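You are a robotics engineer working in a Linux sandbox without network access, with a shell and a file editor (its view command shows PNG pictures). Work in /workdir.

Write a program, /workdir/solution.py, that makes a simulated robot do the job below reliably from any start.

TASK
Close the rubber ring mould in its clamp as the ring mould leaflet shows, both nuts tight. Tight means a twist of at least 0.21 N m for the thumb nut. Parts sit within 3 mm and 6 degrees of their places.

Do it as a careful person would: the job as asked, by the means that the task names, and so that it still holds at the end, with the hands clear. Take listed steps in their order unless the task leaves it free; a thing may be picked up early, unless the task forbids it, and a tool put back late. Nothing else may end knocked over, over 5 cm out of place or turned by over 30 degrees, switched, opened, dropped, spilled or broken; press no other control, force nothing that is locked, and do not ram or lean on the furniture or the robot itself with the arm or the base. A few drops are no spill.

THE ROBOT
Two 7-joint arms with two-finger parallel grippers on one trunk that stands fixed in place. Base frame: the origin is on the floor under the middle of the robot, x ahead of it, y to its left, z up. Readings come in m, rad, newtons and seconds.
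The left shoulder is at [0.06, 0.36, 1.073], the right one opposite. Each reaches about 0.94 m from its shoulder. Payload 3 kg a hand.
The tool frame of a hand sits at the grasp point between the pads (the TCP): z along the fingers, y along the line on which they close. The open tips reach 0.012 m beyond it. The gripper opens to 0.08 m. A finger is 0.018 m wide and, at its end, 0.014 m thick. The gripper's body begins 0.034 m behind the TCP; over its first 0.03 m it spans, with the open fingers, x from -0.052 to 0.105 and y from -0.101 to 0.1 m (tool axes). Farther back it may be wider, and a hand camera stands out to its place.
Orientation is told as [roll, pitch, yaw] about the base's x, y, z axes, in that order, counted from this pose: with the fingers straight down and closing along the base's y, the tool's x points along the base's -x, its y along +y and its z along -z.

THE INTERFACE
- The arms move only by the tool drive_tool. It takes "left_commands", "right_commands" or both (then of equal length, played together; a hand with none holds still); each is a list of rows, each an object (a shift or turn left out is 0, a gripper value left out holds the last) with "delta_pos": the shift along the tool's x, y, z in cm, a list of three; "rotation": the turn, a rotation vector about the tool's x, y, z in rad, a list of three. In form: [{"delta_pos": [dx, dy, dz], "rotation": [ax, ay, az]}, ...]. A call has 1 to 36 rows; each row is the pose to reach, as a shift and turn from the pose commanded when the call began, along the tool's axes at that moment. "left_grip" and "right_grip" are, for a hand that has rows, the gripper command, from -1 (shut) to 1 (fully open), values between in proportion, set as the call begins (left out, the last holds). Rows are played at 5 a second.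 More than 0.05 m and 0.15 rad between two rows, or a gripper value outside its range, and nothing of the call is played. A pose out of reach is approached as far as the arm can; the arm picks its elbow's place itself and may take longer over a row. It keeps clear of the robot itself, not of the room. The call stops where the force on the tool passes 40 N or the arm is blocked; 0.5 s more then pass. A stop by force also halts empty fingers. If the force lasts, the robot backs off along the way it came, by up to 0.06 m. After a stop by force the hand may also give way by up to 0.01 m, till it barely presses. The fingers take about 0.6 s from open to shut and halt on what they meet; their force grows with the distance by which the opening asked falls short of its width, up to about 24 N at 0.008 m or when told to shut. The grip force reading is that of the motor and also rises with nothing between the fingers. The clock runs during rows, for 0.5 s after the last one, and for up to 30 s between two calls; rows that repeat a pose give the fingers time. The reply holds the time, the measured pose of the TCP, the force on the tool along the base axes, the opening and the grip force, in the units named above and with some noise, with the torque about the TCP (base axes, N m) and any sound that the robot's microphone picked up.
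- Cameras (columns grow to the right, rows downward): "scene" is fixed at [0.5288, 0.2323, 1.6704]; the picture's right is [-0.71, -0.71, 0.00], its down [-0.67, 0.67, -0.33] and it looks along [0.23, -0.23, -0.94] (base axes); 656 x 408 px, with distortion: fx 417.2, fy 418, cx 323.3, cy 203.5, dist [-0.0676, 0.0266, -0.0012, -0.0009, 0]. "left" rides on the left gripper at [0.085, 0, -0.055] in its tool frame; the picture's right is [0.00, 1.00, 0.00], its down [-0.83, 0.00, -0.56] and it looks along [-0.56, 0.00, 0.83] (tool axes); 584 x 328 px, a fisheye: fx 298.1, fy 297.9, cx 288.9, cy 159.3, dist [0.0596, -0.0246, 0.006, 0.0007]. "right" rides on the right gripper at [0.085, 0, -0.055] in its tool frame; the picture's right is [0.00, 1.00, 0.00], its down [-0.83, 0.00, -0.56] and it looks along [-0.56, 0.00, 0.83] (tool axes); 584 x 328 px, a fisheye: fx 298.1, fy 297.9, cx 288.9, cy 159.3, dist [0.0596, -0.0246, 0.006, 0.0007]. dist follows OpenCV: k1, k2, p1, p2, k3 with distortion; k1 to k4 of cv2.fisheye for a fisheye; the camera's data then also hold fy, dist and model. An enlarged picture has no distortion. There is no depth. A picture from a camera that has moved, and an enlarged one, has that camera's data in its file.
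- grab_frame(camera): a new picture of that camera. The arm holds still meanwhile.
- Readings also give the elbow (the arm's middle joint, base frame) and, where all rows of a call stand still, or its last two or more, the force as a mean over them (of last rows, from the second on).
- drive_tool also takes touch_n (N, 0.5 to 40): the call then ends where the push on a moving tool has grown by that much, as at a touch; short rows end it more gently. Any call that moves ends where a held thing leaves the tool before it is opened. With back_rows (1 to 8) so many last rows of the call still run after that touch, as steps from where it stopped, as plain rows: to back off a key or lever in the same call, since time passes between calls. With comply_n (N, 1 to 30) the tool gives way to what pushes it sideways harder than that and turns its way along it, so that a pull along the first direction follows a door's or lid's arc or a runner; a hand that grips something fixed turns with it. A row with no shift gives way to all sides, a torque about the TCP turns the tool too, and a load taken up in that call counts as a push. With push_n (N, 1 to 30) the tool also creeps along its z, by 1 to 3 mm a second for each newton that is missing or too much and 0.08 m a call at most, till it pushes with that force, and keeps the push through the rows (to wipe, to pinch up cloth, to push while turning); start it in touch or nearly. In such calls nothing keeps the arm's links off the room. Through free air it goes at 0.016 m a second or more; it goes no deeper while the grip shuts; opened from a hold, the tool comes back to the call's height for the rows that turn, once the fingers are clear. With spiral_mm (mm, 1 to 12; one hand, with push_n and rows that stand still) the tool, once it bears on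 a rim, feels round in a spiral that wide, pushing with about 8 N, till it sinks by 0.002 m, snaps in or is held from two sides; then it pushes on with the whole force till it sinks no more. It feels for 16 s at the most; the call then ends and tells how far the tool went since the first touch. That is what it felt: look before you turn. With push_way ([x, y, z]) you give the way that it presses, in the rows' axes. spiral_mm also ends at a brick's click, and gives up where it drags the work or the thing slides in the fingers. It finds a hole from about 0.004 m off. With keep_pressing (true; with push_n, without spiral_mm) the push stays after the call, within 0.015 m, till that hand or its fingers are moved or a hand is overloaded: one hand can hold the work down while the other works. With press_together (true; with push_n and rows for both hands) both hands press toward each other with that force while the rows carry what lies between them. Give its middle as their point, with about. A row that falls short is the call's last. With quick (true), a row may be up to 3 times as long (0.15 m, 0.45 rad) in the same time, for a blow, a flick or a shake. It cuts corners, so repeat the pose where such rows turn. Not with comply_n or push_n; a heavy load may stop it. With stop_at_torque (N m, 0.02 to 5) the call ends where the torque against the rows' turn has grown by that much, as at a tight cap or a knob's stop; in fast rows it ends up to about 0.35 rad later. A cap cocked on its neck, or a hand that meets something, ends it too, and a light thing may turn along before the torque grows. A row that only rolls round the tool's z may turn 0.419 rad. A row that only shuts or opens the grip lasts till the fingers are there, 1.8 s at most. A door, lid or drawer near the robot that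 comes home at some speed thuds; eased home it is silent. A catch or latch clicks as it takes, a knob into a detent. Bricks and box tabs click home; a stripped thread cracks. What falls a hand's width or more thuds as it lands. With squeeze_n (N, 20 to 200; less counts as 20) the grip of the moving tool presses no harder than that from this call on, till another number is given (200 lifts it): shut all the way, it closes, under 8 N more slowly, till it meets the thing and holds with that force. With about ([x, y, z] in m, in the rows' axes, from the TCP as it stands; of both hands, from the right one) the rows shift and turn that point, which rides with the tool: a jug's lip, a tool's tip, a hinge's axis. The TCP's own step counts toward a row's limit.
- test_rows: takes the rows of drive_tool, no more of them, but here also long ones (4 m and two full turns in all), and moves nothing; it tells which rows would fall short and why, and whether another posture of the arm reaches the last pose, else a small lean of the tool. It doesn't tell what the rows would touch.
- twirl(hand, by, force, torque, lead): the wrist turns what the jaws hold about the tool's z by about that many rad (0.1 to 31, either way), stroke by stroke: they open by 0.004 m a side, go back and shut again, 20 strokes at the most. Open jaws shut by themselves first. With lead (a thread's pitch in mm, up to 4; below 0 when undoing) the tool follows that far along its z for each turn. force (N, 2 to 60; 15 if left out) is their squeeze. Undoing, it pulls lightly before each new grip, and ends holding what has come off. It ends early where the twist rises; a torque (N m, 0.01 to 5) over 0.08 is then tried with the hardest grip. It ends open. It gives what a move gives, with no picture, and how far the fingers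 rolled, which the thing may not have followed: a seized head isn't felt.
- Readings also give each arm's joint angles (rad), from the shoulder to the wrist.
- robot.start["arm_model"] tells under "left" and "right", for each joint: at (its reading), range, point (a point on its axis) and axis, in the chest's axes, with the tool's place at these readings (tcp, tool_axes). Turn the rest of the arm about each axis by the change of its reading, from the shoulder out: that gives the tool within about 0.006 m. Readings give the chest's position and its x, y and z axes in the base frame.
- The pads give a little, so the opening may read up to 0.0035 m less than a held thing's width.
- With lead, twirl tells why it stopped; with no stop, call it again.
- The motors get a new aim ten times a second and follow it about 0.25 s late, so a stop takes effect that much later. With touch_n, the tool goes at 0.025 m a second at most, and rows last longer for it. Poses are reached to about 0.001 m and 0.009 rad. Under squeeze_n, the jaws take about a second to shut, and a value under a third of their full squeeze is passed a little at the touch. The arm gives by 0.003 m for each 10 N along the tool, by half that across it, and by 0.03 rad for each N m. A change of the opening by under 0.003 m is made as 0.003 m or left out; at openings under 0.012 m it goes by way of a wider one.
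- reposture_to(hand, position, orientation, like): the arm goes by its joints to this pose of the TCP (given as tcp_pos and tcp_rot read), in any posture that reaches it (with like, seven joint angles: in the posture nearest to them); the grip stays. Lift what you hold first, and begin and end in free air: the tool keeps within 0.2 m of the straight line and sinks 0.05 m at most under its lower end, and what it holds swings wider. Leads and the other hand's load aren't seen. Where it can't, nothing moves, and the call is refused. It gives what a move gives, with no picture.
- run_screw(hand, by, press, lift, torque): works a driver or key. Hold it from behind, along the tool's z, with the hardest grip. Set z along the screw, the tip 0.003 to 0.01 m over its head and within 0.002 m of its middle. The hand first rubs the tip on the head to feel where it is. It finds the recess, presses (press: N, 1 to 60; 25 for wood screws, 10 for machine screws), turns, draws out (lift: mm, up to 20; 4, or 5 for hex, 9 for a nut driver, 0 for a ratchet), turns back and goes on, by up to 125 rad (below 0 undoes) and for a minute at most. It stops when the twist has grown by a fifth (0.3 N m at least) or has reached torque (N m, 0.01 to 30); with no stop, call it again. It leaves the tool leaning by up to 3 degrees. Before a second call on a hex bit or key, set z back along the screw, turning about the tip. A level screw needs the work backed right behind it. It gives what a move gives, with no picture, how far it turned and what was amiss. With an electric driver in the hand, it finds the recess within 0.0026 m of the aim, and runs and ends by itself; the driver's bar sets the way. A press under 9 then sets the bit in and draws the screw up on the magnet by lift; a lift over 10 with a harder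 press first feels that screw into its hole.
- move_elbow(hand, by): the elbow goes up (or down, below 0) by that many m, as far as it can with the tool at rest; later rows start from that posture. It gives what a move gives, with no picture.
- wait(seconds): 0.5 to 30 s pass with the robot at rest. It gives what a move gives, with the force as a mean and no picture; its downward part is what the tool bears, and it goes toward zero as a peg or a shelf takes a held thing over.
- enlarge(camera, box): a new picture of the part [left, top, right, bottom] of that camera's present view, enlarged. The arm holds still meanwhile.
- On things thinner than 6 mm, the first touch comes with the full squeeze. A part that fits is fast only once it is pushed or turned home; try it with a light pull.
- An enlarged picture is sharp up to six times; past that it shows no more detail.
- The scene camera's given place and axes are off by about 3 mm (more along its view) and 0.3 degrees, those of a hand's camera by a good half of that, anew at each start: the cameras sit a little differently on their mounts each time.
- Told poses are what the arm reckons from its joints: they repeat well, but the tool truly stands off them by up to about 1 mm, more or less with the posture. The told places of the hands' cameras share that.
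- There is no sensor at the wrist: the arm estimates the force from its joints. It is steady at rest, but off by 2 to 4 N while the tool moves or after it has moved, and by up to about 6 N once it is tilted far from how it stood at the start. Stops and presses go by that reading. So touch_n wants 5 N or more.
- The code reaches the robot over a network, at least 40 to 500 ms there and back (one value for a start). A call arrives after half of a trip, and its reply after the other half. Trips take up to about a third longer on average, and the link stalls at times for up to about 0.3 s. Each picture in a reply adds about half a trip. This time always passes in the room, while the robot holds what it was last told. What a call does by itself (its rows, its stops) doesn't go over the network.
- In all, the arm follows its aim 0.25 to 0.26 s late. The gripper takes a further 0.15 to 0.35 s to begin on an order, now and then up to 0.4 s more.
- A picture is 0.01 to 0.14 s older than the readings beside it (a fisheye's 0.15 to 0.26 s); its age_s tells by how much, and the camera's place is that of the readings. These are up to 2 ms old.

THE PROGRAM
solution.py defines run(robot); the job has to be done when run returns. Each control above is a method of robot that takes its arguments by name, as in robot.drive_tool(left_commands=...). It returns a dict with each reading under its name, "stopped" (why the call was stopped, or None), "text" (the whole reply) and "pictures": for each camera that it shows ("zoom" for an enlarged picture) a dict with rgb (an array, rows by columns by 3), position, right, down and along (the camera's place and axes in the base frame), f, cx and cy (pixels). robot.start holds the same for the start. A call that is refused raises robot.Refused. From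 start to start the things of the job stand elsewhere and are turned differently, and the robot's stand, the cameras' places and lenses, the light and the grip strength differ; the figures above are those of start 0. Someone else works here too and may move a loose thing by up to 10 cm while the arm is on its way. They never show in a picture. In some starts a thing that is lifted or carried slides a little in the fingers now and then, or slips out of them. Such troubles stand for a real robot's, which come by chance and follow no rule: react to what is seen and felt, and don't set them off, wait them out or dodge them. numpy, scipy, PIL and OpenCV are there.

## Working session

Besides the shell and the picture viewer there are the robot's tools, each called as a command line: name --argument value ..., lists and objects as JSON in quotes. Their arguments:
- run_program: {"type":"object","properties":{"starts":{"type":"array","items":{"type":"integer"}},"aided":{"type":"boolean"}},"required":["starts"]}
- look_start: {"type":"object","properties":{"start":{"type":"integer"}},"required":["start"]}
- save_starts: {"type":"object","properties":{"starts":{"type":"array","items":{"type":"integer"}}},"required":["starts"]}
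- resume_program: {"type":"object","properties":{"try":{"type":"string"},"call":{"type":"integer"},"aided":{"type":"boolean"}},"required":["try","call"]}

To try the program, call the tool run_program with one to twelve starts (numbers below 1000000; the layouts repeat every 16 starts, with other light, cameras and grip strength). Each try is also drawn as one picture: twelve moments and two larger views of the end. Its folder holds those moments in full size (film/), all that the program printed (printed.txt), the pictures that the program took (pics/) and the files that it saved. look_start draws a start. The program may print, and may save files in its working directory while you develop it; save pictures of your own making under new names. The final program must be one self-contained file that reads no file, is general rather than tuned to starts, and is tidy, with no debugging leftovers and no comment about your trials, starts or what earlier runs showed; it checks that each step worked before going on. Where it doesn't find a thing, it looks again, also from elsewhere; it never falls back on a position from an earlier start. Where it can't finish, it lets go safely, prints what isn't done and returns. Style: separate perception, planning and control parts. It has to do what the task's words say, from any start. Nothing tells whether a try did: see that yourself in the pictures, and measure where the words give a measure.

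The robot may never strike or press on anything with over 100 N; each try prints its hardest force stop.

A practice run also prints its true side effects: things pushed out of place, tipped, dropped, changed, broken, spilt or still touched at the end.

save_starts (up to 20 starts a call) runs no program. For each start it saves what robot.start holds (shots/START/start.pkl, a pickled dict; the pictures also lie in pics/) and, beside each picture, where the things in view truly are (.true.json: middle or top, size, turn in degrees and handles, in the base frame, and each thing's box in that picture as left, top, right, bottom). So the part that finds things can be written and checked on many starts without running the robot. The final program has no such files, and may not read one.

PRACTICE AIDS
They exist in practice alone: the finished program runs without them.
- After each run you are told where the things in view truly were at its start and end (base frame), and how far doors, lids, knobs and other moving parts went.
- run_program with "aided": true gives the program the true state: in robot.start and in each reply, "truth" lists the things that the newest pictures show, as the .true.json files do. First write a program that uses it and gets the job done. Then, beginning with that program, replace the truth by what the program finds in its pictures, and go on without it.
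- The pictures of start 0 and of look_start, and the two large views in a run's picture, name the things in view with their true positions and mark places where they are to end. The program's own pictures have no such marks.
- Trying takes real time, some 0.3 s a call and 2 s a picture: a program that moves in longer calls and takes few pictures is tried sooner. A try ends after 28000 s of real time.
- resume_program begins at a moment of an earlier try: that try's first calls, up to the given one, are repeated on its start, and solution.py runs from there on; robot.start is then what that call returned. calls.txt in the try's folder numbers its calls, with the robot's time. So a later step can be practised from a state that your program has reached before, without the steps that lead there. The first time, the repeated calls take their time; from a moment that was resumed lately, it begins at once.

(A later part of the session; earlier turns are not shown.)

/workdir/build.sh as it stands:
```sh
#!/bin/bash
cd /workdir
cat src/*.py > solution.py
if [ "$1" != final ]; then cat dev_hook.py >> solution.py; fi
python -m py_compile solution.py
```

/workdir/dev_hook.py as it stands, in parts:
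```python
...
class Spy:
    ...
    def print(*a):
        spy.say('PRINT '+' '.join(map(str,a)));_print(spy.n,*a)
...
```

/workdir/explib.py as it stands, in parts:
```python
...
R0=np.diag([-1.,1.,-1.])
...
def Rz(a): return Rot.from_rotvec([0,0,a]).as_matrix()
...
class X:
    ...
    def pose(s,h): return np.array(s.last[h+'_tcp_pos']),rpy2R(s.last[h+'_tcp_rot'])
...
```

```bash
cd /workdir; ./build.sh final; cmp solution.py /tmp/solution_final2.py && echo restored; cat runs/060_start163/printed.txt
```

```text
restored
{'name': 'thumb nut', 'centre': [0.512, -0.077, 0.799], 'size': [0.03, 0.03, 0.015], 'yaw': -10.0, 'tilt': 0, 'foot_top_z': [0.792, 0.807]}
baseline -0.043 0.053 [-0.11, -0.11, -0.06, 0.0, 0.02, 0.09, 0.05, 0.04, -0.01, 0.0, -0.05, -0.03, -0.08, -0.1, -0.07, -0.08, -0.06, -0.06, -0.07, -0.04, -0.04, -0.06, -0.07, -0.13]
1/37 -0.07 27.7 | 1/37 -0.14 27.5 | 1/37 -0.04 27.2 | 1/37 0.11 27.2 | 1/37 0.09 27.2 | 0/37 0.32 27.2 | -1/37 0.07 27.2 | -2/37 0.09 27.2 | -3/37 0.23 27.2 | -5/37 0.23 27.2 | -6/37 0.63 27.2 | -7/37 0.62 27.2 | -8/37 0.65 27.4 | -9/37 0.72 27.4 | -10/37 0.49 27.4 | -11/37 0.60 27.5 | -11/37 0.55 27.7 | -11/37 0.58 27.9 | -12/37 0.38 28.1 | -13/37 0.56 28.1 | -13/37 0.52 28.2 | -14/37 0.61 28.2 | -14/37 0.62 28.6 | -14/37 0.56 28.7 | -14/37 0.56 28.7 | -14/37 0.39 28.9 | -14/37 0.39 28.9 | -14/37 0.39 29.1 | -15/37 0.25 29.1 | -15/37 0.38 29.1 | -15/37 0.36 29.1 | -15/37 0.32 29.1 | -15/37 0.27 29.1 | -16/37 0.06 29.1 | -16/37 0.22 29.1 | -16/37 0.13 29.1 | -16/37 0.17 28.9 | -16/37 0.17 28.7 | -16/37 0.16 28.7 | -16/37 0.08 28.6 | -16/37 0.05 28.4 | -16/37 0.05 28.2 | -16/37 0.06 28.1 | -16/37 -0.10 27.7
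force: 34.3
right_joint angles: [0.209, 0.716, 0.389, 1.813, -0.405, 0.693, 1.927]
right_elbow: [0.3119, -0.2742, 1.2619]
right joints allow a turn about the tool's z of: [0.873, -5.934]
chest position: [-0.0001, -0.0002, 1.0731]
chest axes: [[1.0, 0.0, 0.0001], [0.0, 1.0, 0.0], [-0.0001, 0.0, 1.0]]
opened [0.03, -0.31, -0.03]
free (-15, 37)
baseline -0.002 0.05 [0.0, -0.04, -0.03, -0.04, -0.02, 0.02, 0.04, 0.07, 0.08, 0.0, 0.02, -0.03, 0.0, -0.08, -0.08, -0.09, -0.03, -0.02, 0.01, -0.03, 0.01, 0.01, 0.06, 0.12]
1/37 0.20 28.2 | 0/37 0.17 28.2 | -1/37 0.45 28.4 | -2/37 0.05 28.6 | -3/37 0.40 28.6 | -3/37 0.42 28.6 | -4/37 0.38 28.7 | -4/37 0.28 28.7 | -4/37 0.30 28.9 | -4/37 0.30 29.1 | -4/37 0.29 29.1 | -5/37 0.26 29.1 | -6/37 0.04 29.1 | -7/37 0.04 29.1 | -7/37 0.24 29.1 | -7/37 0.24 29.1 | -7/37 0.21 29.1 | -7/37 0.16 29.1 | -8/37 0.09 29.1 | -8/37 0.12 29.1 | -9/37 0.10 28.9 | -9/37 0.15 28.9 | -9/37 0.15 28.7 | -9/37 -0.04 28.6 | -9/37 0.07 28.6 | -9/37 0.04 28.4 | -9/36 0.01 28.1 | -9/36 0.01 27.9 | -9/36 -0.05 27.7 | -8/36 -0.15 27.4 | -8/36 0.04 27.2 | -9/36 -0.02 27.2 | -9/36 0.25 27.0 | -10/36 0.13 27.0 | -11/36 0.46 27.0 | -11/36 0.50 27.0 | -13/36 0.30 27.0 | -14/35 0.06 27.0 | -15/35 0.26 27.2 | -15/35 0.48 27.4 | -15/35 0.51 27.5 | -16/35 0.37 27.5 | -17/35 0.19 27.7 | -18/35 0.43 27.9
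35.4
right_joint angles: [0.188, 0.459, 0.339, 2.258, -0.323, 0.473, 1.778]
right_elbow: [0.2608, -0.2942, 1.3221]
right joints allow a turn about the tool's z of: [1.222, -5.934]
chest position: [-0.0001, -0.0003, 1.0731]
chest axes: [[1.0, 0.0, 0.0001], [0.0, 1.0, 0.0001], [-0.0001, -0.0001, 1.0]]
opened [-0.02, -0.12, -0.11]
free (-18, 35)
```

```bash
cd /workdir; cat > /tmp/expB.py <<'F'
def run(robot):
    x=X(robot); h='right'
    import io,contextlib
    def go(*a,**k):
        with contextlib.redirect_stdout(io.StringIO()): x.go(h,*a,**k)
    def truth(cam='scene'): return robot.grab_frame(camera=cam)['truth']
    def roll(a,n=1,**k):
        x.last=robot.drive_tool(**{h+'_commands':[dict(rotation=[0,0,a*(j+1)/n]) for j in range(n)]},**k); return x.last[h+'_moment'][2]
    ty=lambda: np.degrees(x.last[h+'_tcp_rot'][2])
    nuts=[t for t in truth() if t['name']=='thumb nut']
    for n in nuts[::-1]:
        c=np.array(n['centre']); yaw=np.radians(n['yaw']%45-22.5)
        p=np.array([c[0],c[1],n['foot_top_z'][0]+0.016]); R=Rz(yaw)@R0
        go(p+[0,0,0.12],R,grip=0.0); go(p+[0,0,0.04],R); go(p+[0,0,0.03],R)
        go(p,R,step=0.004,touch_n=7)
        def angle():
            T=truth(h)
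            m=min((t for t in T if t['name']=='thumb nut'),key=lambda t:np.linalg.norm(np.array(t['centre'])-c))
            return int((m['yaw']-n['yaw']+180)%360-180),[int(t['yaw']) for t in T if t['name']=='mould clamp'][0]
        a=0
        for T in (0.15,0.2,0.25,0.3,0.35,0.4,0.45,0.5,0.6):
            go(p,Rz(yaw+np.radians(a))@R0); m_open=x.last[h+'_moment'][2]
            m0=roll(0,**{h+'_grip':-1}); y0=ty(); w=x.last[h+'_gripper_width']
            m1=roll(0.216,36,stop_at_torque=T); st=x.last['stopped']; y1=ty()
            m2=roll(0,**{h+'_grip':0.0}); a,k=angle()
            print(f'T={T} open {m_open} shut {m0} w={w*1e3:.1f} end {m1} reopened {m2} rolled {y0-y1:.1f} stop={bool(st)} nut {a} clamp {k}')
        q,Rq=x.pose(h); go(q+[0,0,0.1],Rq,step=0.02); print('free',angle())
F
cat explib.py /tmp/expB.py > solution.py; python -m py_compile solution.py
```

```text
(no output)
```

resume_program --try "057_start163" --call 358 --aided true

```text
start 163: the program ran to its end; ended at 1515 s after 103 calls; force stops 0; side effects: none; picture: runs/061_start163/film.png
truly, at the start (base frame, m): mould clamp middle [0.559, -0.043, 0.776], turned 38.0 degrees; yellow mould half middle [0.479, 0.184, 0.748], turned -167.0 degrees; pink mould half middle [0.632, -0.213, 0.748], turned 62.0 degrees; pressure plate middle [0.608, 0.179, 0.744], turned 179.0 degrees; slim brass core middle [0.396, -0.037, 0.751], turned -170.0 degrees; stout brass core middle [0.689, -0.122, 0.751], turned 23.0 degrees; brass sprue bush middle [0.703, -0.001, 0.757], turned 166.0 degrees; thumb nut middle [0.564, 0.09, 0.747], turned 109.0 degrees; thumb nut middle [0.519, -0.217, 0.747], turned 164.0 degrees; bush block middle [0.67, 0.09, 0.75], turned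 -90.0 degrees; black case middle [0.53, 0.26, 0.749], turned -94.0 degrees; orange case middle [0.62, 0.255, 0.749], turned -82.0 degrees; white card box right front ear middle [0.483, 0.342, 0.741], turned to -0.0 degrees (shut 90.0, open 0.0); white card box right side middle [0.568, 0.342, 0.741], turned to 0.0 degrees (shut 90.0, open 0.0); white card box right back ear middle [0.651, 0.342, 0.741], turned to 0.0 degrees (shut 90.0, open 0.0)
truly, at the end (base frame, m): mould clamp middle [0.552, -0.044, 0.776], turned 35.0 degrees; yellow mould half middle [0.552, -0.044, 0.76], turned 35.0 degrees; pink mould half middle [0.553, -0.044, 0.776], turned 35.0 degrees; pressure plate middle [0.551, -0.044, 0.788], turned 35.0 degrees; brass sprue bush middle [0.562, -0.058, 0.789], turned 170.0 degrees; thumb nut middle [0.505, -0.076, 0.799], turned -28.0 degrees; thumb nut middle [0.598, -0.012, 0.799], turned 78.0 degrees; bush block middle [0.67, 0.09, 0.75], turned -90.0 degrees; white card box inner wall middle [0.436, 0.45, 0.741], turned to 0.0 degrees (shut 90.0, open 0.0); white card box wall top middle [0.46, 0.45, 0.741], turned to -0.0 degrees (shut 90.0, open 0.0); white card box front wall middle [0.485, 0.45, 0.741], turned to -0.0 degrees (shut 90.0, open 0.0); white card box left front ear middle [0.483, 0.558, 0.741], turned to -0.0 degrees (shut 90.0, open 0.0); black case middle [0.53, 0.26, 0.749], turned -94.0 degrees; white card box right front ear middle [0.483, 0.342, 0.741], turned to -0.0 degrees (shut 90.0, open 0.0); orange case middle [0.62, 0.255, 0.749], turned -82.0 degrees; red case middle [0.53, 0.64, 0.749], turned -85.0 degrees
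truly, parts that move: white card box right front ear turns from 90 (shut) to 0 (open) degrees: -0 at the start, -0 to -0 on the way, -0 at the end; white card box right side turns from 90 (shut) to 0 (open) degrees: 0 at the start, 0 to 0 on the way, 0 at the end; white card box right back ear turns from 90 (shut) to 0 (open) degrees: 0 at the start, 0 to 0 on the way, 0 at the end; white card box inner wall turns from 90 (shut) to 0 (open) degrees: 0 at the start, 0 to 0 on the way, 0 at the end; white card box wall top turns from 90 (shut) to 0 (open) degrees: -0 at the start, -0 to -0 on the way, -0 at the end; white card box front wall turns from 90 (shut) to 0 (open) degrees: -0 at the start, -0 to -0 on the way, -0 at the end; white card box left front ear turns from 90 (shut) to 0 (open) degrees: -0 at the start, -0 to -0 on the way, -0 at the end; white card box left side turns from 90 (shut) to 0 (open) degrees: 0 at the start, 0 to 0 on the way, 0 at the end
T=0.15 open -0.19 shut -0.08 w=27.0 end -0.33 reopened -0.23 rolled 0.4 stop=True nut 0 clamp 37
T=0.2 open -0.15 shut -0.13 w=27.0 end -0.2 reopened -0.11 rolled 0.3 stop=True nut 0 clamp 37
T=0.25 open -0.11 shut -0.06 w=27.0 end -0.21 reopened -0.08 rolled 1.5 stop=True nut -1 clamp 37
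T=0.3 open -0.12 shut 0.02 w=27.0 end -0.25 reopened -0.11 rolled 0.8 stop=True nut -2 clamp 37
T=0.35 open -0.12 shut -0.06 w=27.0 end -0.13 reopened -0.17 rolled 0.3 stop=True nut -2 clamp 37
T=0.4 open -0.16 shut -0.17 w=27.2 end 0.09 reopened -0.06 rolled 4.3 stop=True nut -6 clamp 37
T=0.45 open -0.08 shut 0.0 w=27.0 end 0.02 reopened -0.17 rolled 9.4 stop=True nut -13 clamp 37
T=0.5 open -0.1 shut -0.08 w=27.0 end 0.09 reopened 0.04 rolled 6.5 stop=True nut -18 clamp 37
T=0.6 open -0.03 shut -0.09 w=27.2 end 0.31 reopened -0.21 rolled 11.9 stop=False nut -27 clamp 37
free (-27, 37)
T=0.15 open -0.07 shut 0.12 w=27.2 end -0.08 reopened -0.07 rolled 0.0 stop=True nut 1 clamp 37
T=0.2 open -0.11 shut -0.17 w=27.2 end -0.07 reopened -0.09 rolled 0.1 stop=True nut 1 clamp 37
T=0.25 open -0.09 shut -0.08 w=27.2 end -0.21 reopened -0.1 rolled 0.4 stop=True nut 1 clamp 37
T=0.3 open -0.08 shut -0.14 w=27.0 end -0.07 reopened -0.12 rolled 7.9 stop=True nut -5 clamp 36
T=0.35 open -0.09 shut -0.14 w=27.2 end -0.02 reopened -0.01 rolled 1.7 stop=True nut -6 clamp 36
T=0.4 open -0.01 shut 0.0 w=27.2 end 0.09 reopened 0.0 rolled 1.9 stop=True nut -8 clamp 36
T=0.45 open -0.05 shut -0.08 w=27.0 end 0.12 reopened 0.02 rolled 0.8 stop=True nut -8 clamp 36
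T=0.5 open -0.01 shut 0.01 w=27.0 end 0.09 reopened 0.04 rolled 11.3 stop=True nut -17 clamp 35
T=0.6 open -0.03 shut -0.01 w=27.0 end 0.19 reopened 0.01 rolled 4.1 stop=True nut -18 clamp 35
free (-18, 35)
```

```bash
cd /workdir; ./build.sh final; cmp solution.py /tmp/solution_final2.py && echo restored; cat runs/061_start163/printed.txt
```

```text
restored
T=0.15 open -0.19 shut -0.08 w=27.0 end -0.33 reopened -0.23 rolled 0.4 stop=True nut 0 clamp 37
T=0.2 open -0.15 shut -0.13 w=27.0 end -0.2 reopened -0.11 rolled 0.3 stop=True nut 0 clamp 37
T=0.25 open -0.11 shut -0.06 w=27.0 end -0.21 reopened -0.08 rolled 1.5 stop=True nut -1 clamp 37
T=0.3 open -0.12 shut 0.02 w=27.0 end -0.25 reopened -0.11 rolled 0.8 stop=True nut -2 clamp 37
T=0.35 open -0.12 shut -0.06 w=27.0 end -0.13 reopened -0.17 rolled 0.3 stop=True nut -2 clamp 37
T=0.4 open -0.16 shut -0.17 w=27.2 end 0.09 reopened -0.06 rolled 4.3 stop=True nut -6 clamp 37
T=0.45 open -0.08 shut 0.0 w=27.0 end 0.02 reopened -0.17 rolled 9.4 stop=True nut -13 clamp 37
T=0.5 open -0.1 shut -0.08 w=27.0 end 0.09 reopened 0.04 rolled 6.5 stop=True nut -18 clamp 37
T=0.6 open -0.03 shut -0.09 w=27.2 end 0.31 reopened -0.21 rolled 11.9 stop=False nut -27 clamp 37
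free (-27, 37)
T=0.15 open -0.07 shut 0.12 w=27.2 end -0.08 reopened -0.07 rolled 0.0 stop=True nut 1 clamp 37
T=0.2 open -0.11 shut -0.17 w=27.2 end -0.07 reopened -0.09 rolled 0.1 stop=True nut 1 clamp 37
T=0.25 open -0.09 shut -0.08 w=27.2 end -0.21 reopened -0.1 rolled 0.4 stop=True nut 1 clamp 37
T=0.3 open -0.08 shut -0.14 w=27.0 end -0.07 reopened -0.12 rolled 7.9 stop=True nut -5 clamp 36
T=0.35 open -0.09 shut -0.14 w=27.2 end -0.02 reopened -0.01 rolled 1.7 stop=True nut -6 clamp 36
T=0.4 open -0.01 shut 0.0 w=27.2 end 0.09 reopened 0.0 rolled 1.9 stop=True nut -8 clamp 36
T=0.45 open -0.05 shut -0.08 w=27.0 end 0.12 reopened 0.02 rolled 0.8 stop=True nut -8 clamp 36
T=0.5 open -0.01 shut 0.01 w=27.0 end 0.09 reopened 0.04 rolled 11.3 stop=True nut -17 clamp 35
T=0.6 open -0.03 shut -0.01 w=27.0 end 0.19 reopened 0.01 rolled 4.1 stop=True nut -18 clamp 35
free (-18, 35)
```

```bash
cd /workdir; cat > /tmp/expC.py <<'F'
def run(robot):
    x=X(robot); h='right'
    import io,contextlib
    def go(*a,**k):
        with contextlib.redirect_stdout(io.StringIO()): x.go(h,*a,**k)
    def truth(cam='scene'): return robot.grab_frame(camera=cam)['truth']
    def roll(a,n=1,**k):
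        x.last=robot.drive_tool(**{h+'_commands':[dict(rotation=[0,0,a*(j+1)/n]) for j in range(n)]},**k)
        for l in x.last['text'].split('\n'):
            if 'sound' in l or 'crack' in l or (l.startswith('stopped') and x.last['stopped']): print(l)
        return x.last[h+'_moment'][2]
    nuts=[t for t in truth() if t['name']=='thumb nut']
    for n in nuts[::-1]:
        c=np.array(n['centre'])
        def now():
            T=truth(h) if x.last[h+'_tcp_pos'][2]<0.9 else truth()
            return min((t for t in T if t['name']=='thumb nut'),key=lambda t:np.linalg.norm(np.array(t['centre'])-c)),T
        def angle():
            m,T=now()
            return int((m['yaw']-n['yaw']+180)%360-180),[int(t['yaw']) for t in T if t['name']=='mould clamp'][0]
        for stroke in range(3):
            m=n if x.last[h+'_tcp_pos'][2]>0.9 else now()[0]
            yaw=np.radians(m['yaw']%45-22.5+90)
            p=np.array([*m['centre'][:2],n['foot_top_z'][0]+0.016]); R=Rz(yaw)@R0
            if x.last[h+'_tcp_pos'][2]>0.9: go(p+[0,0,0.12],R,grip=0.1)
            go(p+[0,0,0.04],R); go(p+[0,0,0.03],R); go(p,R,step=0.004,touch_n=7)
            roll(0,**{h+'_grip':-1}); out=[]
            for i in range(6):
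                M=[roll(np.pi/8,8)]
                for _ in range(3): M.append(robot.wait(seconds=0.5)[h+'_moment'][2])
                out.append('%d/%d w%.1f %s F%s'%(*angle(),x.last[h+'_gripper_width']*1e3,M,x.last[h+'_contact_force']))
            roll(0,**{h+'_grip':0.1}); print('\n'.join(out))
            q,Rq=x.pose(h); go(q+[0,0,0.04],Rq,step=0.02); print('free',angle())
F
cat explib.py /tmp/expC.py > solution.py; python -m py_compile solution.py
```

```text
(no output)
```

resume_program --try "057_start163" --call 358 --aided true

```text
start 163: the program ran to its end; ended at 1659 s after 229 calls; force stops 0; side effects: none; picture: runs/062_start163/film.png
truly, at the start (base frame, m): mould clamp middle [0.559, -0.043, 0.776], turned 38.0 degrees; yellow mould half middle [0.479, 0.184, 0.748], turned -167.0 degrees; pink mould half middle [0.632, -0.213, 0.748], turned 62.0 degrees; pressure plate middle [0.608, 0.179, 0.744], turned 179.0 degrees; slim brass core middle [0.396, -0.037, 0.751], turned -170.0 degrees; stout brass core middle [0.689, -0.122, 0.751], turned 23.0 degrees; brass sprue bush middle [0.703, -0.001, 0.757], turned 166.0 degrees; thumb nut middle [0.564, 0.09, 0.747], turned 109.0 degrees; thumb nut middle [0.519, -0.217, 0.747], turned 164.0 degrees; bush block middle [0.67, 0.09, 0.75], turned -90.0 degrees; black case middle [0.53, 0.26, 0.749], turned -94.0 degrees; orange case middle [0.62, 0.255, 0.749], turned -82.0 degrees; white card box right front ear middle [0.483, 0.342, 0.741], turned to -0.0 degrees (shut 90.0, open 0.0); white card box right side middle [0.568, 0.342, 0.741], turned to 0.0 degrees (shut 90.0, open 0.0); white card box right back ear middle [0.651, 0.342, 0.741], turned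 to 0.0 degrees (shut 90.0, open 0.0)
truly, at the end (base frame, m): mould clamp middle [0.55, -0.042, 0.776], turned 33.0 degrees; yellow mould half middle [0.551, -0.042, 0.76], turned 33.0 degrees; pink mould half middle [0.551, -0.042, 0.776], turned 33.0 degrees; pressure plate middle [0.55, -0.042, 0.788], turned 34.0 degrees; brass sprue bush middle [0.56, -0.056, 0.789], turned 169.0 degrees; thumb nut middle [0.503, -0.073, 0.799], turned -28.0 degrees; thumb nut middle [0.597, -0.011, 0.799], turned 60.0 degrees; bush block middle [0.67, 0.09, 0.75], turned -90.0 degrees; white card box inner wall middle [0.436, 0.45, 0.741], turned to 0.0 degrees (shut 90.0, open 0.0); white card box wall top middle [0.46, 0.45, 0.741], turned to -0.0 degrees (shut 90.0, open 0.0); black case middle [0.53, 0.26, 0.749], turned -94.0 degrees; white card box front wall middle [0.485, 0.45, 0.741], turned to -0.0 degrees (shut 90.0, open 0.0); white card box left front ear middle [0.483, 0.558, 0.741], turned to -0.0 degrees (shut 90.0, open 0.0); orange case middle [0.62, 0.255, 0.749], turned -82.0 degrees; white card box right front ear middle [0.483, 0.342, 0.741], turned to -0.0 degrees (shut 90.0, open 0.0); red case middle [0.53, 0.64, 0.749], turned -85.0 degrees
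truly, parts that move: white card box right front ear turns from 90 (shut) to 0 (open) degrees: -0 at the start, -0 to -0 on the way, -0 at the end; white card box right side turns from 90 (shut) to 0 (open) degrees: 0 at the start, 0 to 0 on the way, 0 at the end; white card box right back ear turns from 90 (shut) to 0 (open) degrees: 0 at the start, 0 to 0 on the way, 0 at the end; white card box inner wall turns from 90 (shut) to 0 (open) degrees: 0 at the start, 0 to 0 on the way, 0 at the end; white card box wall top turns from 90 (shut) to 0 (open) degrees: -0 at the start, -0 to -0 on the way, -0 at the end; white card box front wall turns from 90 (shut) to 0 (open) degrees: -0 at the start, -0 to -0 on the way, -0 at the end; white card box left front ear turns from 90 (shut) to 0 (open) degrees: -0 at the start, -0 to -0 on the way, -0 at the end; white card box left side turns from 90 (shut) to 0 (open) degrees: 0 at the start, 0 to 0 on the way, 0 at the end
-10/37 w28.6 [0.2, -0.04, 0.34, 0.33] F[1.1, -2.4, -0.6]
-9/37 w28.6 [0.07, -0.03, 0.0, -0.1] F[-0.3, -2.3, -0.4]
-10/37 w28.6 [0.35, 0.15, 0.26, 0.21] F[0.0, -2.0, -0.6]
-9/37 w28.4 [-0.06, -0.06, -0.27, -0.16] F[-1.8, -4.4, -0.2]
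-10/37 w28.6 [0.18, 0.02, 0.05, 0.13] F[-4.5, -6.2, 2.3]
-10/37 w28.6 [0.01, -0.23, -0.1, -0.12] F[-5.5, -4.7, -0.3]
free (-10, 37)
-17/37 w28.9 [0.24, 0.09, 0.02, 0.16] F[2.9, 2.5, 0.1]
-16/37 w28.1 [0.1, 0.05, -0.27, -0.22] F[-0.8, 0.5, -0.1]
-17/37 w28.9 [0.31, 0.14, -0.08, 0.21] F[0.3, -1.9, -0.6]
-16/38 w27.9 [-0.26, -0.24, -0.34, -0.37] F[-0.5, -2.5, -0.6]
-16/38 w28.9 [0.32, 0.06, 0.11, 0.13] F[2.8, 1.8, 1.1]
-15/38 w27.9 [0.09, -0.03, -0.12, -0.15] F[-5.6, -3.0, 4.5]
free (-15, 38)
-21/37 w28.9 [0.18, -0.04, 0.12, 0.05] F[0.1, -0.6, -0.2]
-23/38 w28.2 [-0.15, -0.2, -0.28, -0.13] F[-0.2, -2.0, 0.0]
-32/38 w27.7 [0.25, 0.24, 0.25, 0.18] F[-3.8, -2.3, 3.4]
-34/38 w29.1 [0.15, 0.01, -0.02, -0.06] F[-0.4, -1.7, -0.2]
-36/38 w27.2 [0.07, -0.01, 0.05, -0.01] F[-3.9, -2.0, -0.8]
-45/37 w28.7 [0.26, -0.06, -0.1, 0.06] F[-3.0, -2.2, 0.9]
free (-45, 37)
-15/37 w27.2 [0.57, 0.53, 0.37, 0.37] F[-5.0, -1.4, -0.2]
-15/37 w29.1 [0.22, 0.1, 0.12, -0.01] F[-7.3, 0.6, 0.5]
-15/37 w27.2 [0.48, 0.61, 0.46, 0.49] F[-3.2, 3.6, -0.9]
-15/37 w29.1 [0.1, 0.2, -0.07, 0.08] F[-4.7, 3.4, -0.8]
-16/36 w27.2 [0.45, 0.41, 0.19, 0.19] F[-3.6, -2.9, 1.5]
-16/36 w29.1 [0.27, 0.12, 0.04, -0.07] F[-2.8, -0.9, -0.1]
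free (-16, 36)
-16/36 w29.1 [0.11, -0.06, -0.15, -0.07] F[-9.2, -0.9, 3.0]
-16/36 w27.2 [0.41, 0.21, 0.22, 0.14] F[-5.2, 0.0, -0.6]
-16/36 w29.1 [0.18, 0.01, -0.05, -0.04] F[-3.0, 2.8, -0.1]
-16/36 w27.2 [0.31, 0.15, -0.07, -0.09] F[-1.2, -3.0, 0.4]
-16/36 w29.1 [0.2, 0.06, 0.03, -0.01] F[-0.9, -2.6, 1.2]
-17/36 w27.2 [0.12, -0.13, -0.15, -0.15] F[-6.2, -7.8, -1.1]
free (-17, 35)
-17/35 w29.1 [0.2, 0.05, -0.08, 0.04] F[-2.0, -0.4, 0.2]
-17/35 w27.2 [0.25, -0.09, 0.02, -0.08] F[-2.1, -0.2, -0.9]
-17/35 w29.1 [0.22, 0.15, -0.03, 0.17] F[-1.7, 0.3, 0.4]
-18/35 w27.2 [0.16, -0.16, -0.05, -0.26] F[-1.5, -4.0, 0.1]
-18/34 w29.1 [0.12, 0.03, 0.16, 0.04] F[-0.6, -1.7, -1.9]
-18/33 w27.0 [-0.22, -0.13, -0.09, -0.03] F[-2.8, -5.0, 0.0]
free (-18, 33)
```

```bash
cd /workdir; ./build.sh final; cmp solution.py /tmp/solution_final2.py && echo restored; cat runs/062_start163/printed.txt
```

```text
restored
-10/37 w28.6 [0.2, -0.04, 0.34, 0.33] F[1.1, -2.4, -0.6]
-9/37 w28.6 [0.07, -0.03, 0.0, -0.1] F[-0.3, -2.3, -0.4]
-10/37 w28.6 [0.35, 0.15, 0.26, 0.21] F[0.0, -2.0, -0.6]
-9/37 w28.4 [-0.06, -0.06, -0.27, -0.16] F[-1.8, -4.4, -0.2]
-10/37 w28.6 [0.18, 0.02, 0.05, 0.13] F[-4.5, -6.2, 2.3]
-10/37 w28.6 [0.01, -0.23, -0.1, -0.12] F[-5.5, -4.7, -0.3]
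free (-10, 37)
-17/37 w28.9 [0.24, 0.09, 0.02, 0.16] F[2.9, 2.5, 0.1]
-16/37 w28.1 [0.1, 0.05, -0.27, -0.22] F[-0.8, 0.5, -0.1]
-17/37 w28.9 [0.31, 0.14, -0.08, 0.21] F[0.3, -1.9, -0.6]
-16/38 w27.9 [-0.26, -0.24, -0.34, -0.37] F[-0.5, -2.5, -0.6]
-16/38 w28.9 [0.32, 0.06, 0.11, 0.13] F[2.8, 1.8, 1.1]
-15/38 w27.9 [0.09, -0.03, -0.12, -0.15] F[-5.6, -3.0, 4.5]
free (-15, 38)
-21/37 w28.9 [0.18, -0.04, 0.12, 0.05] F[0.1, -0.6, -0.2]
-23/38 w28.2 [-0.15, -0.2, -0.28, -0.13] F[-0.2, -2.0, 0.0]
-32/38 w27.7 [0.25, 0.24, 0.25, 0.18] F[-3.8, -2.3, 3.4]
-34/38 w29.1 [0.15, 0.01, -0.02, -0.06] F[-0.4, -1.7, -0.2]
-36/38 w27.2 [0.07, -0.01, 0.05, -0.01] F[-3.9, -2.0, -0.8]
-45/37 w28.7 [0.26, -0.06, -0.1, 0.06] F[-3.0, -2.2, 0.9]
free (-45, 37)
-15/37 w27.2 [0.57, 0.53, 0.37, 0.37] F[-5.0, -1.4, -0.2]
-15/37 w29.1 [0.22, 0.1, 0.12, -0.01] F[-7.3, 0.6, 0.5]
-15/37 w27.2 [0.48, 0.61, 0.46, 0.49] F[-3.2, 3.6, -0.9]
-15/37 w29.1 [0.1, 0.2, -0.07, 0.08] F[-4.7, 3.4, -0.8]
-16/36 w27.2 [0.45, 0.41, 0.19, 0.19] F[-3.6, -2.9, 1.5]
-16/36 w29.1 [0.27, 0.12, 0.04, -0.07] F[-2.8, -0.9, -0.1]
free (-16, 36)
-16/36 w29.1 [0.11, -0.06, -0.15, -0.07] F[-9.2, -0.9, 3.0]
-16/36 w27.2 [0.41, 0.21, 0.22, 0.14] F[-5.2, 0.0, -0.6]
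-16/36 w29.1 [0.18, 0.01, -0.05, -0.04] F[-3.0, 2.8, -0.1]
-16/36 w27.2 [0.31, 0.15, -0.07, -0.09] F[-1.2, -3.0, 0.4]
-16/36 w29.1 [0.2, 0.06, 0.03, -0.01] F[-0.9, -2.6, 1.2]
-17/36 w27.2 [0.12, -0.13, -0.15, -0.15] F[-6.2, -7.8, -1.1]
free (-17, 35)
-17/35 w29.1 [0.2, 0.05, -0.08, 0.04] F[-2.0, -0.4, 0.2]
-17/35 w27.2 [0.25, -0.09, 0.02, -0.08] F[-2.1, -0.2, -0.9]
-17/35 w29.1 [0.22, 0.15, -0.03, 0.17] F[-1.7, 0.3, 0.4]
-18/35 w27.2 [0.16, -0.16, -0.05, -0.26] F[-1.5, -4.0, 0.1]
-18/34 w29.1 [0.12, 0.03, 0.16, 0.04] F[-0.6, -1.7, -1.9]
-18/33 w27.0 [-0.22, -0.13, -0.09, -0.03] F[-2.8, -5.0, 0.0]
free (-18, 33)
```

```bash
cd /workdir; cat > /tmp/explib2.py <<'F'
import io,contextlib
class N(X):
    def __init__(s,robot,h='right'):
        X.__init__(s,robot); s.h=h; s.T=robot.grab_frame(camera='scene')['truth']; s.nuts=[t for t in s.T if t['name']=='thumb nut']
        s.k0=s.get('mould clamp')['yaw']
    def get(s,name): return [t for t in s.T if t['name']==name][0]
    def mv(s,*a,**k):
        with contextlib.redirect_stdout(io.StringIO()): s.go(s.h,*a,**k)
    def see(s): s.T=s.r.grab_frame(camera=s.h)['truth']
    def nut(s,i): return min((t for t in s.T if t['name']=='thumb nut'),key=lambda t:np.linalg.norm(np.array(t['centre'])-s.nuts[i]['centre']))
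    def ang(s,i):
        s.see(); return int((s.nut(i)['yaw']-s.nuts[i]['yaw']-s.get('mould clamp')['yaw']+s.k0+180)%360-180)
    def rd(s,k): return s.last[s.h+'_'+k]
    def roll(s,a,n=1,lead=False,**k):
        s.last=s.r.drive_tool(**{s.h+'_commands':[dict(rotation=[0,0,a*(j+1)/n],delta_pos=[0,0,lead*0.125*a*(j+1)/n/6.283]) for j in range(n)]},**k)
        for l in s.last['text'].split('\n'):
            if 'sound' in l or 'crack' in l or (l.startswith('stopped') and s.last['stopped']): print(l)
        return s.rd('moment')[2]
    def grip(s,g): s.roll(0,**{s.h+'_grip':g})
    def onto(s,i,extra=0,dz=0.016,phase=22.5):
        m=s.nut(i); R=Rz(np.radians(m['yaw']%45-phase+extra))@R0; p=np.array([*m['centre'][:2],m['foot_top_z'][0]+dz])
        if s.rd('tcp_pos')[2]>0.9: s.mv(p+[0,0,0.12],R,grip=0.1)
        s.mv(p+[0,0,0.04],R); s.mv(p+[0,0,0.03],R); s.mv(p,R,step=0.004,touch_n=7)
    def off(s):
        s.grip(0.1); q,R=s.pose(s.h); s.mv(q+[0,0,0.04],R,step=0.02)
F
cat > /tmp/expD.py <<'F'
def run(robot):
    x=N(robot)
    x.onto(1,-45); x.grip(-1); x.roll(-2.6,36,lead=True); x.off(); print('nut2 backed',x.ang(1),x.get('pressure plate'))
    x.onto(0,90); x.grip(-1)
    for i in range(12):
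        m=x.roll(0.15,4); print(x.ang(0),m,x.rd('gripper_width'),x.get('pressure plate')['foot_top_z'],x.get('pressure plate')['tilt'])
    x.off(); print('nut1',x.ang(0),'nut2',x.ang(1))
    x.onto(1,135); x.grip(-1)
    for i in range(26):
        m=x.roll(0.15,4,lead=True); print(x.ang(1),m,x.rd('gripper_width'),x.rd('contact_force'),x.get('pressure plate')['foot_top_z'],x.get('pressure plate')['tilt'])
    x.off(); print('nut1',x.ang(0),'nut2',x.ang(1))
F
cat explib.py /tmp/explib2.py /tmp/expD.py > solution.py; python -m py_compile solution.py
```

```text
(no output)
```

resume_program --try "057_start163" --call 358 --aided true

```text
start 163: the program ran to its end; ended at 1452 s after 102 calls; force stops 0; side effects: none; picture: runs/063_start163/film.png
truly, at the start (base frame, m): mould clamp middle [0.559, -0.043, 0.776], turned 38.0 degrees; yellow mould half middle [0.479, 0.184, 0.748], turned -167.0 degrees; pink mould half middle [0.632, -0.213, 0.748], turned 62.0 degrees; pressure plate middle [0.608, 0.179, 0.744], turned 179.0 degrees; slim brass core middle [0.396, -0.037, 0.751], turned -170.0 degrees; stout brass core middle [0.689, -0.122, 0.751], turned 23.0 degrees; brass sprue bush middle [0.703, -0.001, 0.757], turned 166.0 degrees; thumb nut middle [0.564, 0.09, 0.747], turned 109.0 degrees; thumb nut middle [0.519, -0.217, 0.747], turned 164.0 degrees; bush block middle [0.67, 0.09, 0.75], turned -90.0 degrees; black case middle [0.53, 0.26, 0.749], turned -94.0 degrees; orange case middle [0.62, 0.255, 0.749], turned -82.0 degrees; white card box right front ear middle [0.483, 0.342, 0.741], turned to -0.0 degrees (shut 90.0, open 0.0); white card box right side middle [0.568, 0.342, 0.741], turned to 0.0 degrees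 (shut 90.0, open 0.0); white card box right back ear middle [0.651, 0.342, 0.741], turned to 0.0 degrees (shut 90.0, open 0.0)
truly, at the end (base frame, m): mould clamp middle [0.555, -0.045, 0.776], turned 36.0 degrees; yellow mould half middle [0.556, -0.045, 0.76], turned 36.0 degrees; pink mould half middle [0.556, -0.045, 0.776], turned 36.0 degrees; pressure plate middle [0.556, -0.045, 0.788], turned 36.0 degrees; brass sprue bush middle [0.566, -0.059, 0.789], turned 173.0 degrees; thumb nut middle [0.51, -0.078, 0.799], turned -25.0 degrees; thumb nut middle [0.6, -0.013, 0.799], turned 78.0 degrees; bush block middle [0.67, 0.09, 0.75], turned -90.0 degrees; orange case middle [0.62, 0.255, 0.749], turned -82.0 degrees; black case middle [0.53, 0.26, 0.749], turned -94.0 degrees; ring mould leaflet middle [0.909, -0.01, 0.873], turned -71.0 degrees; white card box inner wall middle [0.436, 0.45, 0.741], turned to 0.0 degrees (shut 90.0, open 0.0); white card box wall top middle [0.46, 0.45, 0.741], turned to -0.0 degrees (shut 90.0, open 0.0); white card box front wall middle [0.485, 0.45, 0.741], turned to -0.0 degrees (shut 90.0, open 0.0); white card box left front ear middle [0.483, 0.558, 0.741], turned to -0.0 degrees (shut 90.0, open 0.0); white card box right side middle [0.568, 0.342, 0.741], turned to 0.0 degrees (shut 90.0, open 0.0)
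truly, parts that move: white card box right front ear turns from 90 (shut) to 0 (open) degrees: -0 at the start, -0 to -0 on the way, -0 at the end; white card box right side turns from 90 (shut) to 0 (open) degrees: 0 at the start, 0 to 0 on the way, 0 at the end; white card box right back ear turns from 90 (shut) to 0 (open) degrees: 0 at the start, 0 to 0 on the way, 0 at the end; white card box inner wall turns from 90 (shut) to 0 (open) degrees: 0 at the start, 0 to 0 on the way, 0 at the end; white card box wall top turns from 90 (shut) to 0 (open) degrees: -0 at the start, -0 to -0 on the way, -0 at the end; white card box front wall turns from 90 (shut) to 0 (open) degrees: -0 at the start, -0 to -0 on the way, -0 at the end; white card box left front ear turns from 90 (shut) to 0 (open) degrees: -0 at the start, -0 to -0 on the way, -0 at the end; white card box left side turns from 90 (shut) to 0 (open) degrees: 0 at the start, 0 to 0 on the way, 0 at the end
nut2 backed 5 {'name': 'pressure plate', 'centre': [0.557, -0.043, 0.788], 'size': [0.14, 0.052, 0.008], 'yaw': 37.0, 'tilt': 0, 'foot_top_z': [0.784, 0.792]}
-4 0.17 0.0275 [0.784, 0.792] 0
-11 0.17 0.0275 [0.784, 0.792] 0
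-15 0.45 0.0282 [0.784, 0.792] 0
-15 0.26 0.0291 [0.784, 0.792] 0
-15 0.13 0.0291 [0.784, 0.792] 0
-15 -0.02 0.0284 [0.784, 0.792] 0
-15 0.06 0.0272 [0.784, 0.792] 0
-15 0.64 0.0279 [0.784, 0.792] 0
-15 0.44 0.0289 [0.784, 0.792] 0
-15 0.19 0.0291 [0.784, 0.792] 0
-15 0.21 0.0286 [0.784, 0.792] 0
-15 -0.15 0.0274 [0.784, 0.792] 0
nut1 -15 nut2 5
1 0.24 0.0275 [-0.8, 1.0, -0.1] [0.784, 0.792] 0
-5 0.43 0.0281 [-3.9, -2.1, 3.2] [0.784, 0.792] 0
-8 0.43 0.0287 [1.2, 1.8, -0.9] [0.784, 0.792] 0
-8 0.43 0.0291 [0.2, 1.1, -1.2] [0.784, 0.792] 0
-9 0.26 0.0291 [-0.1, 0.0, 2.8] [0.784, 0.792] 0
-9 -0.09 0.0282 [3.9, 3.2, -0.3] [0.784, 0.792] 0
-9 0.36 0.0272 [3.1, -0.6, -0.4] [0.784, 0.792] 0
-9 0.46 0.0281 [1.5, -1.3, -0.3] [0.784, 0.792] 0
-10 0.35 0.0289 [2.2, -2.4, -1.5] [0.784, 0.792] 0
-10 0.04 0.0291 [1.6, -2.9, -1.4] [0.784, 0.792] 0
-10 -0.17 0.0286 [1.4, -2.1, -1.4] [0.784, 0.792] 0
-10 -0.2 0.0274 [1.9, -2.8, -1.0] [0.784, 0.792] 0
-11 0.53 0.0275 [1.6, -3.2, 1.1] [0.784, 0.792] 0
-12 0.36 0.0286 [1.4, -5.4, 0.0] [0.784, 0.792] 0
-12 0.18 0.0291 [0.9, -4.0, -0.3] [0.784, 0.792] 0
-12 0.05 0.0289 [2.7, -1.8, -1.3] [0.784, 0.792] 0
-13 -0.08 0.0279 [0.9, -0.9, -1.3] [0.784, 0.792] 0
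-13 0.4 0.0272 [-1.6, -1.7, -0.6] [0.784, 0.792] 0
-14 0.4 0.0282 [-3.7, -3.1, -1.0] [0.784, 0.792] 0
-14 0.37 0.0291 [-1.0, -0.6, -0.5] [0.784, 0.792] 0
-14 0.17 0.0291 [-1.1, -1.4, 0.2] [0.784, 0.792] 0
-14 -0.06 0.0286 [-1.1, 0.4, -0.7] [0.784, 0.792] 0
-14 0.05 0.0272 [-1.7, -2.0, -0.6] [0.784, 0.792] 0
-19 0.31 0.0272 [-0.9, -1.9, 0.7] [0.784, 0.792] 0
-24 0.4 0.0275 [-0.2, -1.2, -1.1] [0.784, 0.792] 0
-26 0.49 0.0286 [-0.8, -1.9, -0.5] [0.784, 0.792] 0
nut1 -14 nut2 -26
```

```bash
cd /workdir; ./build.sh final; cmp solution.py /tmp/solution_final2.py && echo restored; cat runs/063_start163/printed.txt
```

```text
restored
nut2 backed 5 {'name': 'pressure plate', 'centre': [0.557, -0.043, 0.788], 'size': [0.14, 0.052, 0.008], 'yaw': 37.0, 'tilt': 0, 'foot_top_z': [0.784, 0.792]}
-4 0.17 0.0275 [0.784, 0.792] 0
-11 0.17 0.0275 [0.784, 0.792] 0
-15 0.45 0.0282 [0.784, 0.792] 0
-15 0.26 0.0291 [0.784, 0.792] 0
-15 0.13 0.0291 [0.784, 0.792] 0
-15 -0.02 0.0284 [0.784, 0.792] 0
-15 0.06 0.0272 [0.784, 0.792] 0
-15 0.64 0.0279 [0.784, 0.792] 0
-15 0.44 0.0289 [0.784, 0.792] 0
-15 0.19 0.0291 [0.784, 0.792] 0
-15 0.21 0.0286 [0.784, 0.792] 0
-15 -0.15 0.0274 [0.784, 0.792] 0
nut1 -15 nut2 5
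1 0.24 0.0275 [-0.8, 1.0, -0.1] [0.784, 0.792] 0
-5 0.43 0.0281 [-3.9, -2.1, 3.2] [0.784, 0.792] 0
-8 0.43 0.0287 [1.2, 1.8, -0.9] [0.784, 0.792] 0
-8 0.43 0.0291 [0.2, 1.1, -1.2] [0.784, 0.792] 0
-9 0.26 0.0291 [-0.1, 0.0, 2.8] [0.784, 0.792] 0
-9 -0.09 0.0282 [3.9, 3.2, -0.3] [0.784, 0.792] 0
-9 0.36 0.0272 [3.1, -0.6, -0.4] [0.784, 0.792] 0
-9 0.46 0.0281 [1.5, -1.3, -0.3] [0.784, 0.792] 0
-10 0.35 0.0289 [2.2, -2.4, -1.5] [0.784, 0.792] 0
-10 0.04 0.0291 [1.6, -2.9, -1.4] [0.784, 0.792] 0
-10 -0.17 0.0286 [1.4, -2.1, -1.4] [0.784, 0.792] 0
-10 -0.2 0.0274 [1.9, -2.8, -1.0] [0.784, 0.792] 0
-11 0.53 0.0275 [1.6, -3.2, 1.1] [0.784, 0.792] 0
-12 0.36 0.0286 [1.4, -5.4, 0.0] [0.784, 0.792] 0
-12 0.18 0.0291 [0.9, -4.0, -0.3] [0.784, 0.792] 0
-12 0.05 0.0289 [2.7, -1.8, -1.3] [0.784, 0.792] 0
-13 -0.08 0.0279 [0.9, -0.9, -1.3] [0.784, 0.792] 0
-13 0.4 0.0272 [-1.6, -1.7, -0.6] [0.784, 0.792] 0
-14 0.4 0.0282 [-3.7, -3.1, -1.0] [0.784, 0.792] 0
-14 0.37 0.0291 [-1.0, -0.6, -0.5] [0.784, 0.792] 0
-14 0.17 0.0291 [-1.1, -1.4, 0.2] [0.784, 0.792] 0
-14 -0.06 0.0286 [-1.1, 0.4, -0.7] [0.784, 0.792] 0
-14 0.05 0.0272 [-1.7, -2.0, -0.6] [0.784, 0.792] 0
-19 0.31 0.0272 [-0.9, -1.9, 0.7] [0.784, 0.792] 0
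-24 0.4 0.0275 [-0.2, -1.2, -1.1] [0.784, 0.792] 0
-26 0.49 0.0286 [-0.8, -1.9, -0.5] [0.784, 0.792] 0
nut1 -14 nut2 -26
```

```bash
cd /workdir; for r in runs/056_* runs/057_*; do echo $r $(grep twirl $r/calls.txt | awk '{printf "%s@%d ",$1,$2}'); done
```

```text
runs/056_start152 196@497 197@570 198@594 207@682 208@755 209@787 215@832 221@863 227@892 234@922 240@949 246@975
runs/056_start153 183@418 184@479 185@527 193@610 194@672 195@705 201@730 207@757 213@786 219@812 225@848 231@872
runs/056_start154 180@414 181@474 182@530 190@612 191@683 192@711 198@735 204@762 210@795 216@818 222@845 228@869
runs/056_start155 239@597 240@665 241@691 250@779 251@849 252@876 258@913 266@963 273@997 280@1028 287@1059 294@1089
runs/056_start156 230@514 231@593 232@664 242@748 243@809 244@875 245@894 251@928 257@963 263@981 269@1008 275@1050 281@1074 287@1107 293@1134 299@1185 307@1215
runs/056_start157 183@396 184@456 185@500 193@578 194@651 195@665 202@704 208@741 215@772 222@801 228@829 234@853
runs/056_start158 242@664 243@732 244@786 253@871 254@931 255@962 261@1005 267@1043 273@1076 279@1101 285@1129 291@1162 297@1190 304@1220
runs/056_start159 234@505 235@575 236@601 245@682 246@751 247@782 253@817 261@863 268@908 275@951 282@981 289@1036 295@1060
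runs/057_start160 337@822 338@887 339@919 347@999 348@1069 349@1098 355@1128 361@1168 367@1192 373@1219 379@1246 385@1274
runs/057_start161 231@499 232@559 233@614 241@708 242@769 243@800 249@847 255@877 261@927 267@950 273@979 279@1017 285@1041
runs/057_start162 248@539 249@609 250@636 258@726 259@793 260@822 266@862 272@889 278@929 284@966 290@1012 296@1034
runs/057_start163 226@556 227@627 228@657 236@741 237@801 238@859 244@888 251@935 257@958 263@987 269@1014 275@1043 298@1115 304@1140 310@1165 316@1190 322@1218 328@1242
runs/057_start164 188@381 189@441 190@500 198@580 199@640 200@674 206@705 212@728 218@753 224@776 230@806 237@828
runs/057_start165 290@630 291@702 292@726 301@811 302@883 303@916 309@955 315@984 321@1011 327@1038 333@1062 339@1087
runs/057_start166 240@552 241@625 242@651 250@743 251@804 252@839 258@884 264@919 270@947 277@981 283@1009 289@1029 296@1060
runs/057_start167 209@536 210@608 211@650 219@733 220@804 221@835 227@865 233@904 239@934 245@962 251@992 257@1019
```

```bash
cd /workdir; cat > /tmp/expE.py <<'F'
def run(robot):
    h=min(('left','right'),key=lambda s:robot.start[s+'_tcp_pos'][2])
    x=N.__new__(N); X.__init__(x,robot); x.h=h; x.see(); x.nuts=[t for t in x.T if t['name']=='thumb nut']; x.k0=x.get('mould clamp')['yaw']
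    print(h,x.nuts,x.k0)
    i=int(np.argmin([t['centre'][2] for t in x.nuts]))
    still=0;last=None
    for stroke in range(5):
        x.onto(i,90); x.grip(-1)
        for k in range(12):
            m=x.roll(0.22,5,lead=True); x.see(); a=x.nut(i)['yaw']-x.get('mould clamp')['yaw']; P=x.get('pressure plate')
            print(a,m,x.rd('gripper_width'),x.nut(i)['foot_top_z'],x.nut(i)['centre'][2],P['foot_top_z'],P['centre'][2],P['tilt'],x.rd('contact_force'))
            still=still+1 if last is not None and abs(a-last)<2 else 0; last=a
        x.off(); x.see()
        if still>5: break
F
cat explib.py /tmp/explib2.py /tmp/expE.py > solution.py; python -m py_compile solution.py
```

```text
(no output)
```

resume_program --try "057_start163" --call 229 --aided true

```text
start 163: the program ran to its end; ended at 698 s after 32 calls; force stops 0; side effects: none; picture: runs/064_start163/film.png
truly, at the start (base frame, m): mould clamp middle [0.559, -0.043, 0.776], turned 38.0 degrees; yellow mould half middle [0.479, 0.184, 0.748], turned -167.0 degrees; pink mould half middle [0.632, -0.213, 0.748], turned 62.0 degrees; pressure plate middle [0.608, 0.179, 0.744], turned 179.0 degrees; slim brass core middle [0.396, -0.037, 0.751], turned -170.0 degrees; stout brass core middle [0.689, -0.122, 0.751], turned 23.0 degrees; brass sprue bush middle [0.703, -0.001, 0.757], turned 166.0 degrees; thumb nut middle [0.564, 0.09, 0.747], turned 109.0 degrees; thumb nut middle [0.519, -0.217, 0.747], turned 164.0 degrees; bush block middle [0.67, 0.09, 0.75], turned -90.0 degrees; black case middle [0.53, 0.26, 0.749], turned -94.0 degrees; orange case middle [0.62, 0.255, 0.749], turned -82.0 degrees; white card box right front ear middle [0.483, 0.342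, 0.741], turned to -0.0 degrees (shut 90.0, open 0.0); white card box right side middle [0.568, 0.342, 0.741], turned to 0.0 degrees (shut 90.0, open 0.0); white card box right back ear middle [0.651, 0.342, 0.741], turned to 0.0 degrees (shut 90.0, open 0.0)
truly, at the end (base frame, m): mould clamp middle [0.558, -0.043, 0.776], turned 37.0 degrees; yellow mould half middle [0.559, -0.043, 0.76], turned 37.0 degrees; pink mould half middle [0.559, -0.043, 0.776], turned 37.0 degrees; pressure plate middle [0.558, -0.043, 0.788], turned 37.0 degrees; brass sprue bush middle [0.703, -0.001, 0.757], turned 166.0 degrees; thumb nut middle [0.514, -0.077, 0.8], turned -45.0 degrees; thumb nut middle [0.603, -0.009, 0.807], turned 166.0 degrees; bush block middle [0.67, 0.09, 0.75], turned -90.0 degrees; black case middle [0.53, 0.26, 0.749], turned -94.0 degrees; orange case middle [0.62, 0.255, 0.749], turned -82.0 degrees; ring mould leaflet middle [0.909, -0.01, 0.873], turned -71.0 degrees; white card box right front ear middle [0.483, 0.342, 0.741], turned to -0.0 degrees (shut 90.0, open 0.0); white card box right side middle [0.568, 0.342, 0.741], turned to 0.0 degrees (shut 90.0, open 0.0)
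truly, parts that move: white card box right front ear turns from 90 (shut) to 0 (open) degrees: -0 at the start, -0 to -0 on the way, -0 at the end; white card box right side turns from 90 (shut) to 0 (open) degrees: 0 at the start, 0 to 0 on the way, 0 at the end; white card box right back ear turns from 90 (shut) to 0 (open) degrees: 0 at the start, 0 to 0 on the way, 0 at the end; white card box inner wall turns from 90 (shut) to 0 (open) degrees: 0 at the start, 0 to 0 on the way, 0 at the end; white card box wall top turns from 90 (shut) to 0 (open) degrees: -0 at the start, -0 to -0 on the way, -0 at the end; white card box front wall turns from 90 (shut) to 0 (open) degrees: -0 at the start, -0 to -0 on the way, -0 at the end; white card box left front ear turns from 90 (shut) to 0 (open) degrees: -0 at the start, -0 to -0 on the way, -0 at the end; white card box right lid wing turns from 90 (shut) to 0 (open) degrees: 0 at the start, 0 to 0 on the way, 0 at the end
left [{'name': 'thumb nut', 'centre': [0.515, -0.078, 0.8], 'size': [0.03, 0.03, 0.015], 'yaw': -10.0, 'tilt': 0, 'foot_top_z': [0.793, 0.808]}, {'name': 'thumb nut', 'centre': [0.603, -0.009, 0.807], 'size': [0.03, 0.03, 0.015], 'yaw': 166.0, 'tilt': 0, 'foot_top_z': [0.799, 0.814]}] 38.0
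-60.0 -0.02 0.027 [0.793, 0.808] 0.8 [0.784, 0.792] 0.788 0 [-1.8, 1.5, -1.3]
-73.0 0.09 0.027 [0.793, 0.808] 0.8 [0.784, 0.792] 0.788 0 [-1.8, 0.5, -0.9]
-82.0 0.12 0.027 [0.793, 0.808] 0.8 [0.784, 0.792] 0.788 0 [-6.7, 3.8, -2.0]
-82.0 0.12 0.027 [0.793, 0.808] 0.8 [0.784, 0.792] 0.788 0 [-6.4, 4.1, -1.9]
-82.0 0.13 0.027 [0.793, 0.808] 0.8 [0.784, 0.792] 0.788 0 [-6.1, 4.0, -2.0]
-82.0 0.13 0.027 [0.793, 0.808] 0.8 [0.784, 0.792] 0.788 0 [-5.9, 3.9, -2.0]
-82.0 0.14 0.027 [0.793, 0.808] 0.8 [0.784, 0.792] 0.788 0 [-6.1, 3.9, -1.9]
-82.0 0.14 0.027 [0.793, 0.808] 0.8 [0.784, 0.792] 0.788 0 [-5.8, 3.6, -2.0]
-82.0 0.14 0.027 [0.793, 0.808] 0.8 [0.784, 0.792] 0.788 0 [-5.8, 3.6, -2.1]
-82.0 0.15 0.027 [0.793, 0.808] 0.8 [0.784, 0.792] 0.788 0 [-5.8, 3.6, -2.0]
-82.0 0.14 0.027 [0.793, 0.808] 0.8 [0.784, 0.792] 0.788 0 [-5.6, 3.5, -2.1]
-82.0 0.13 0.027 [0.793, 0.808] 0.8 [0.784, 0.792] 0.788 0 [-5.5, 3.4, -2.0]
```

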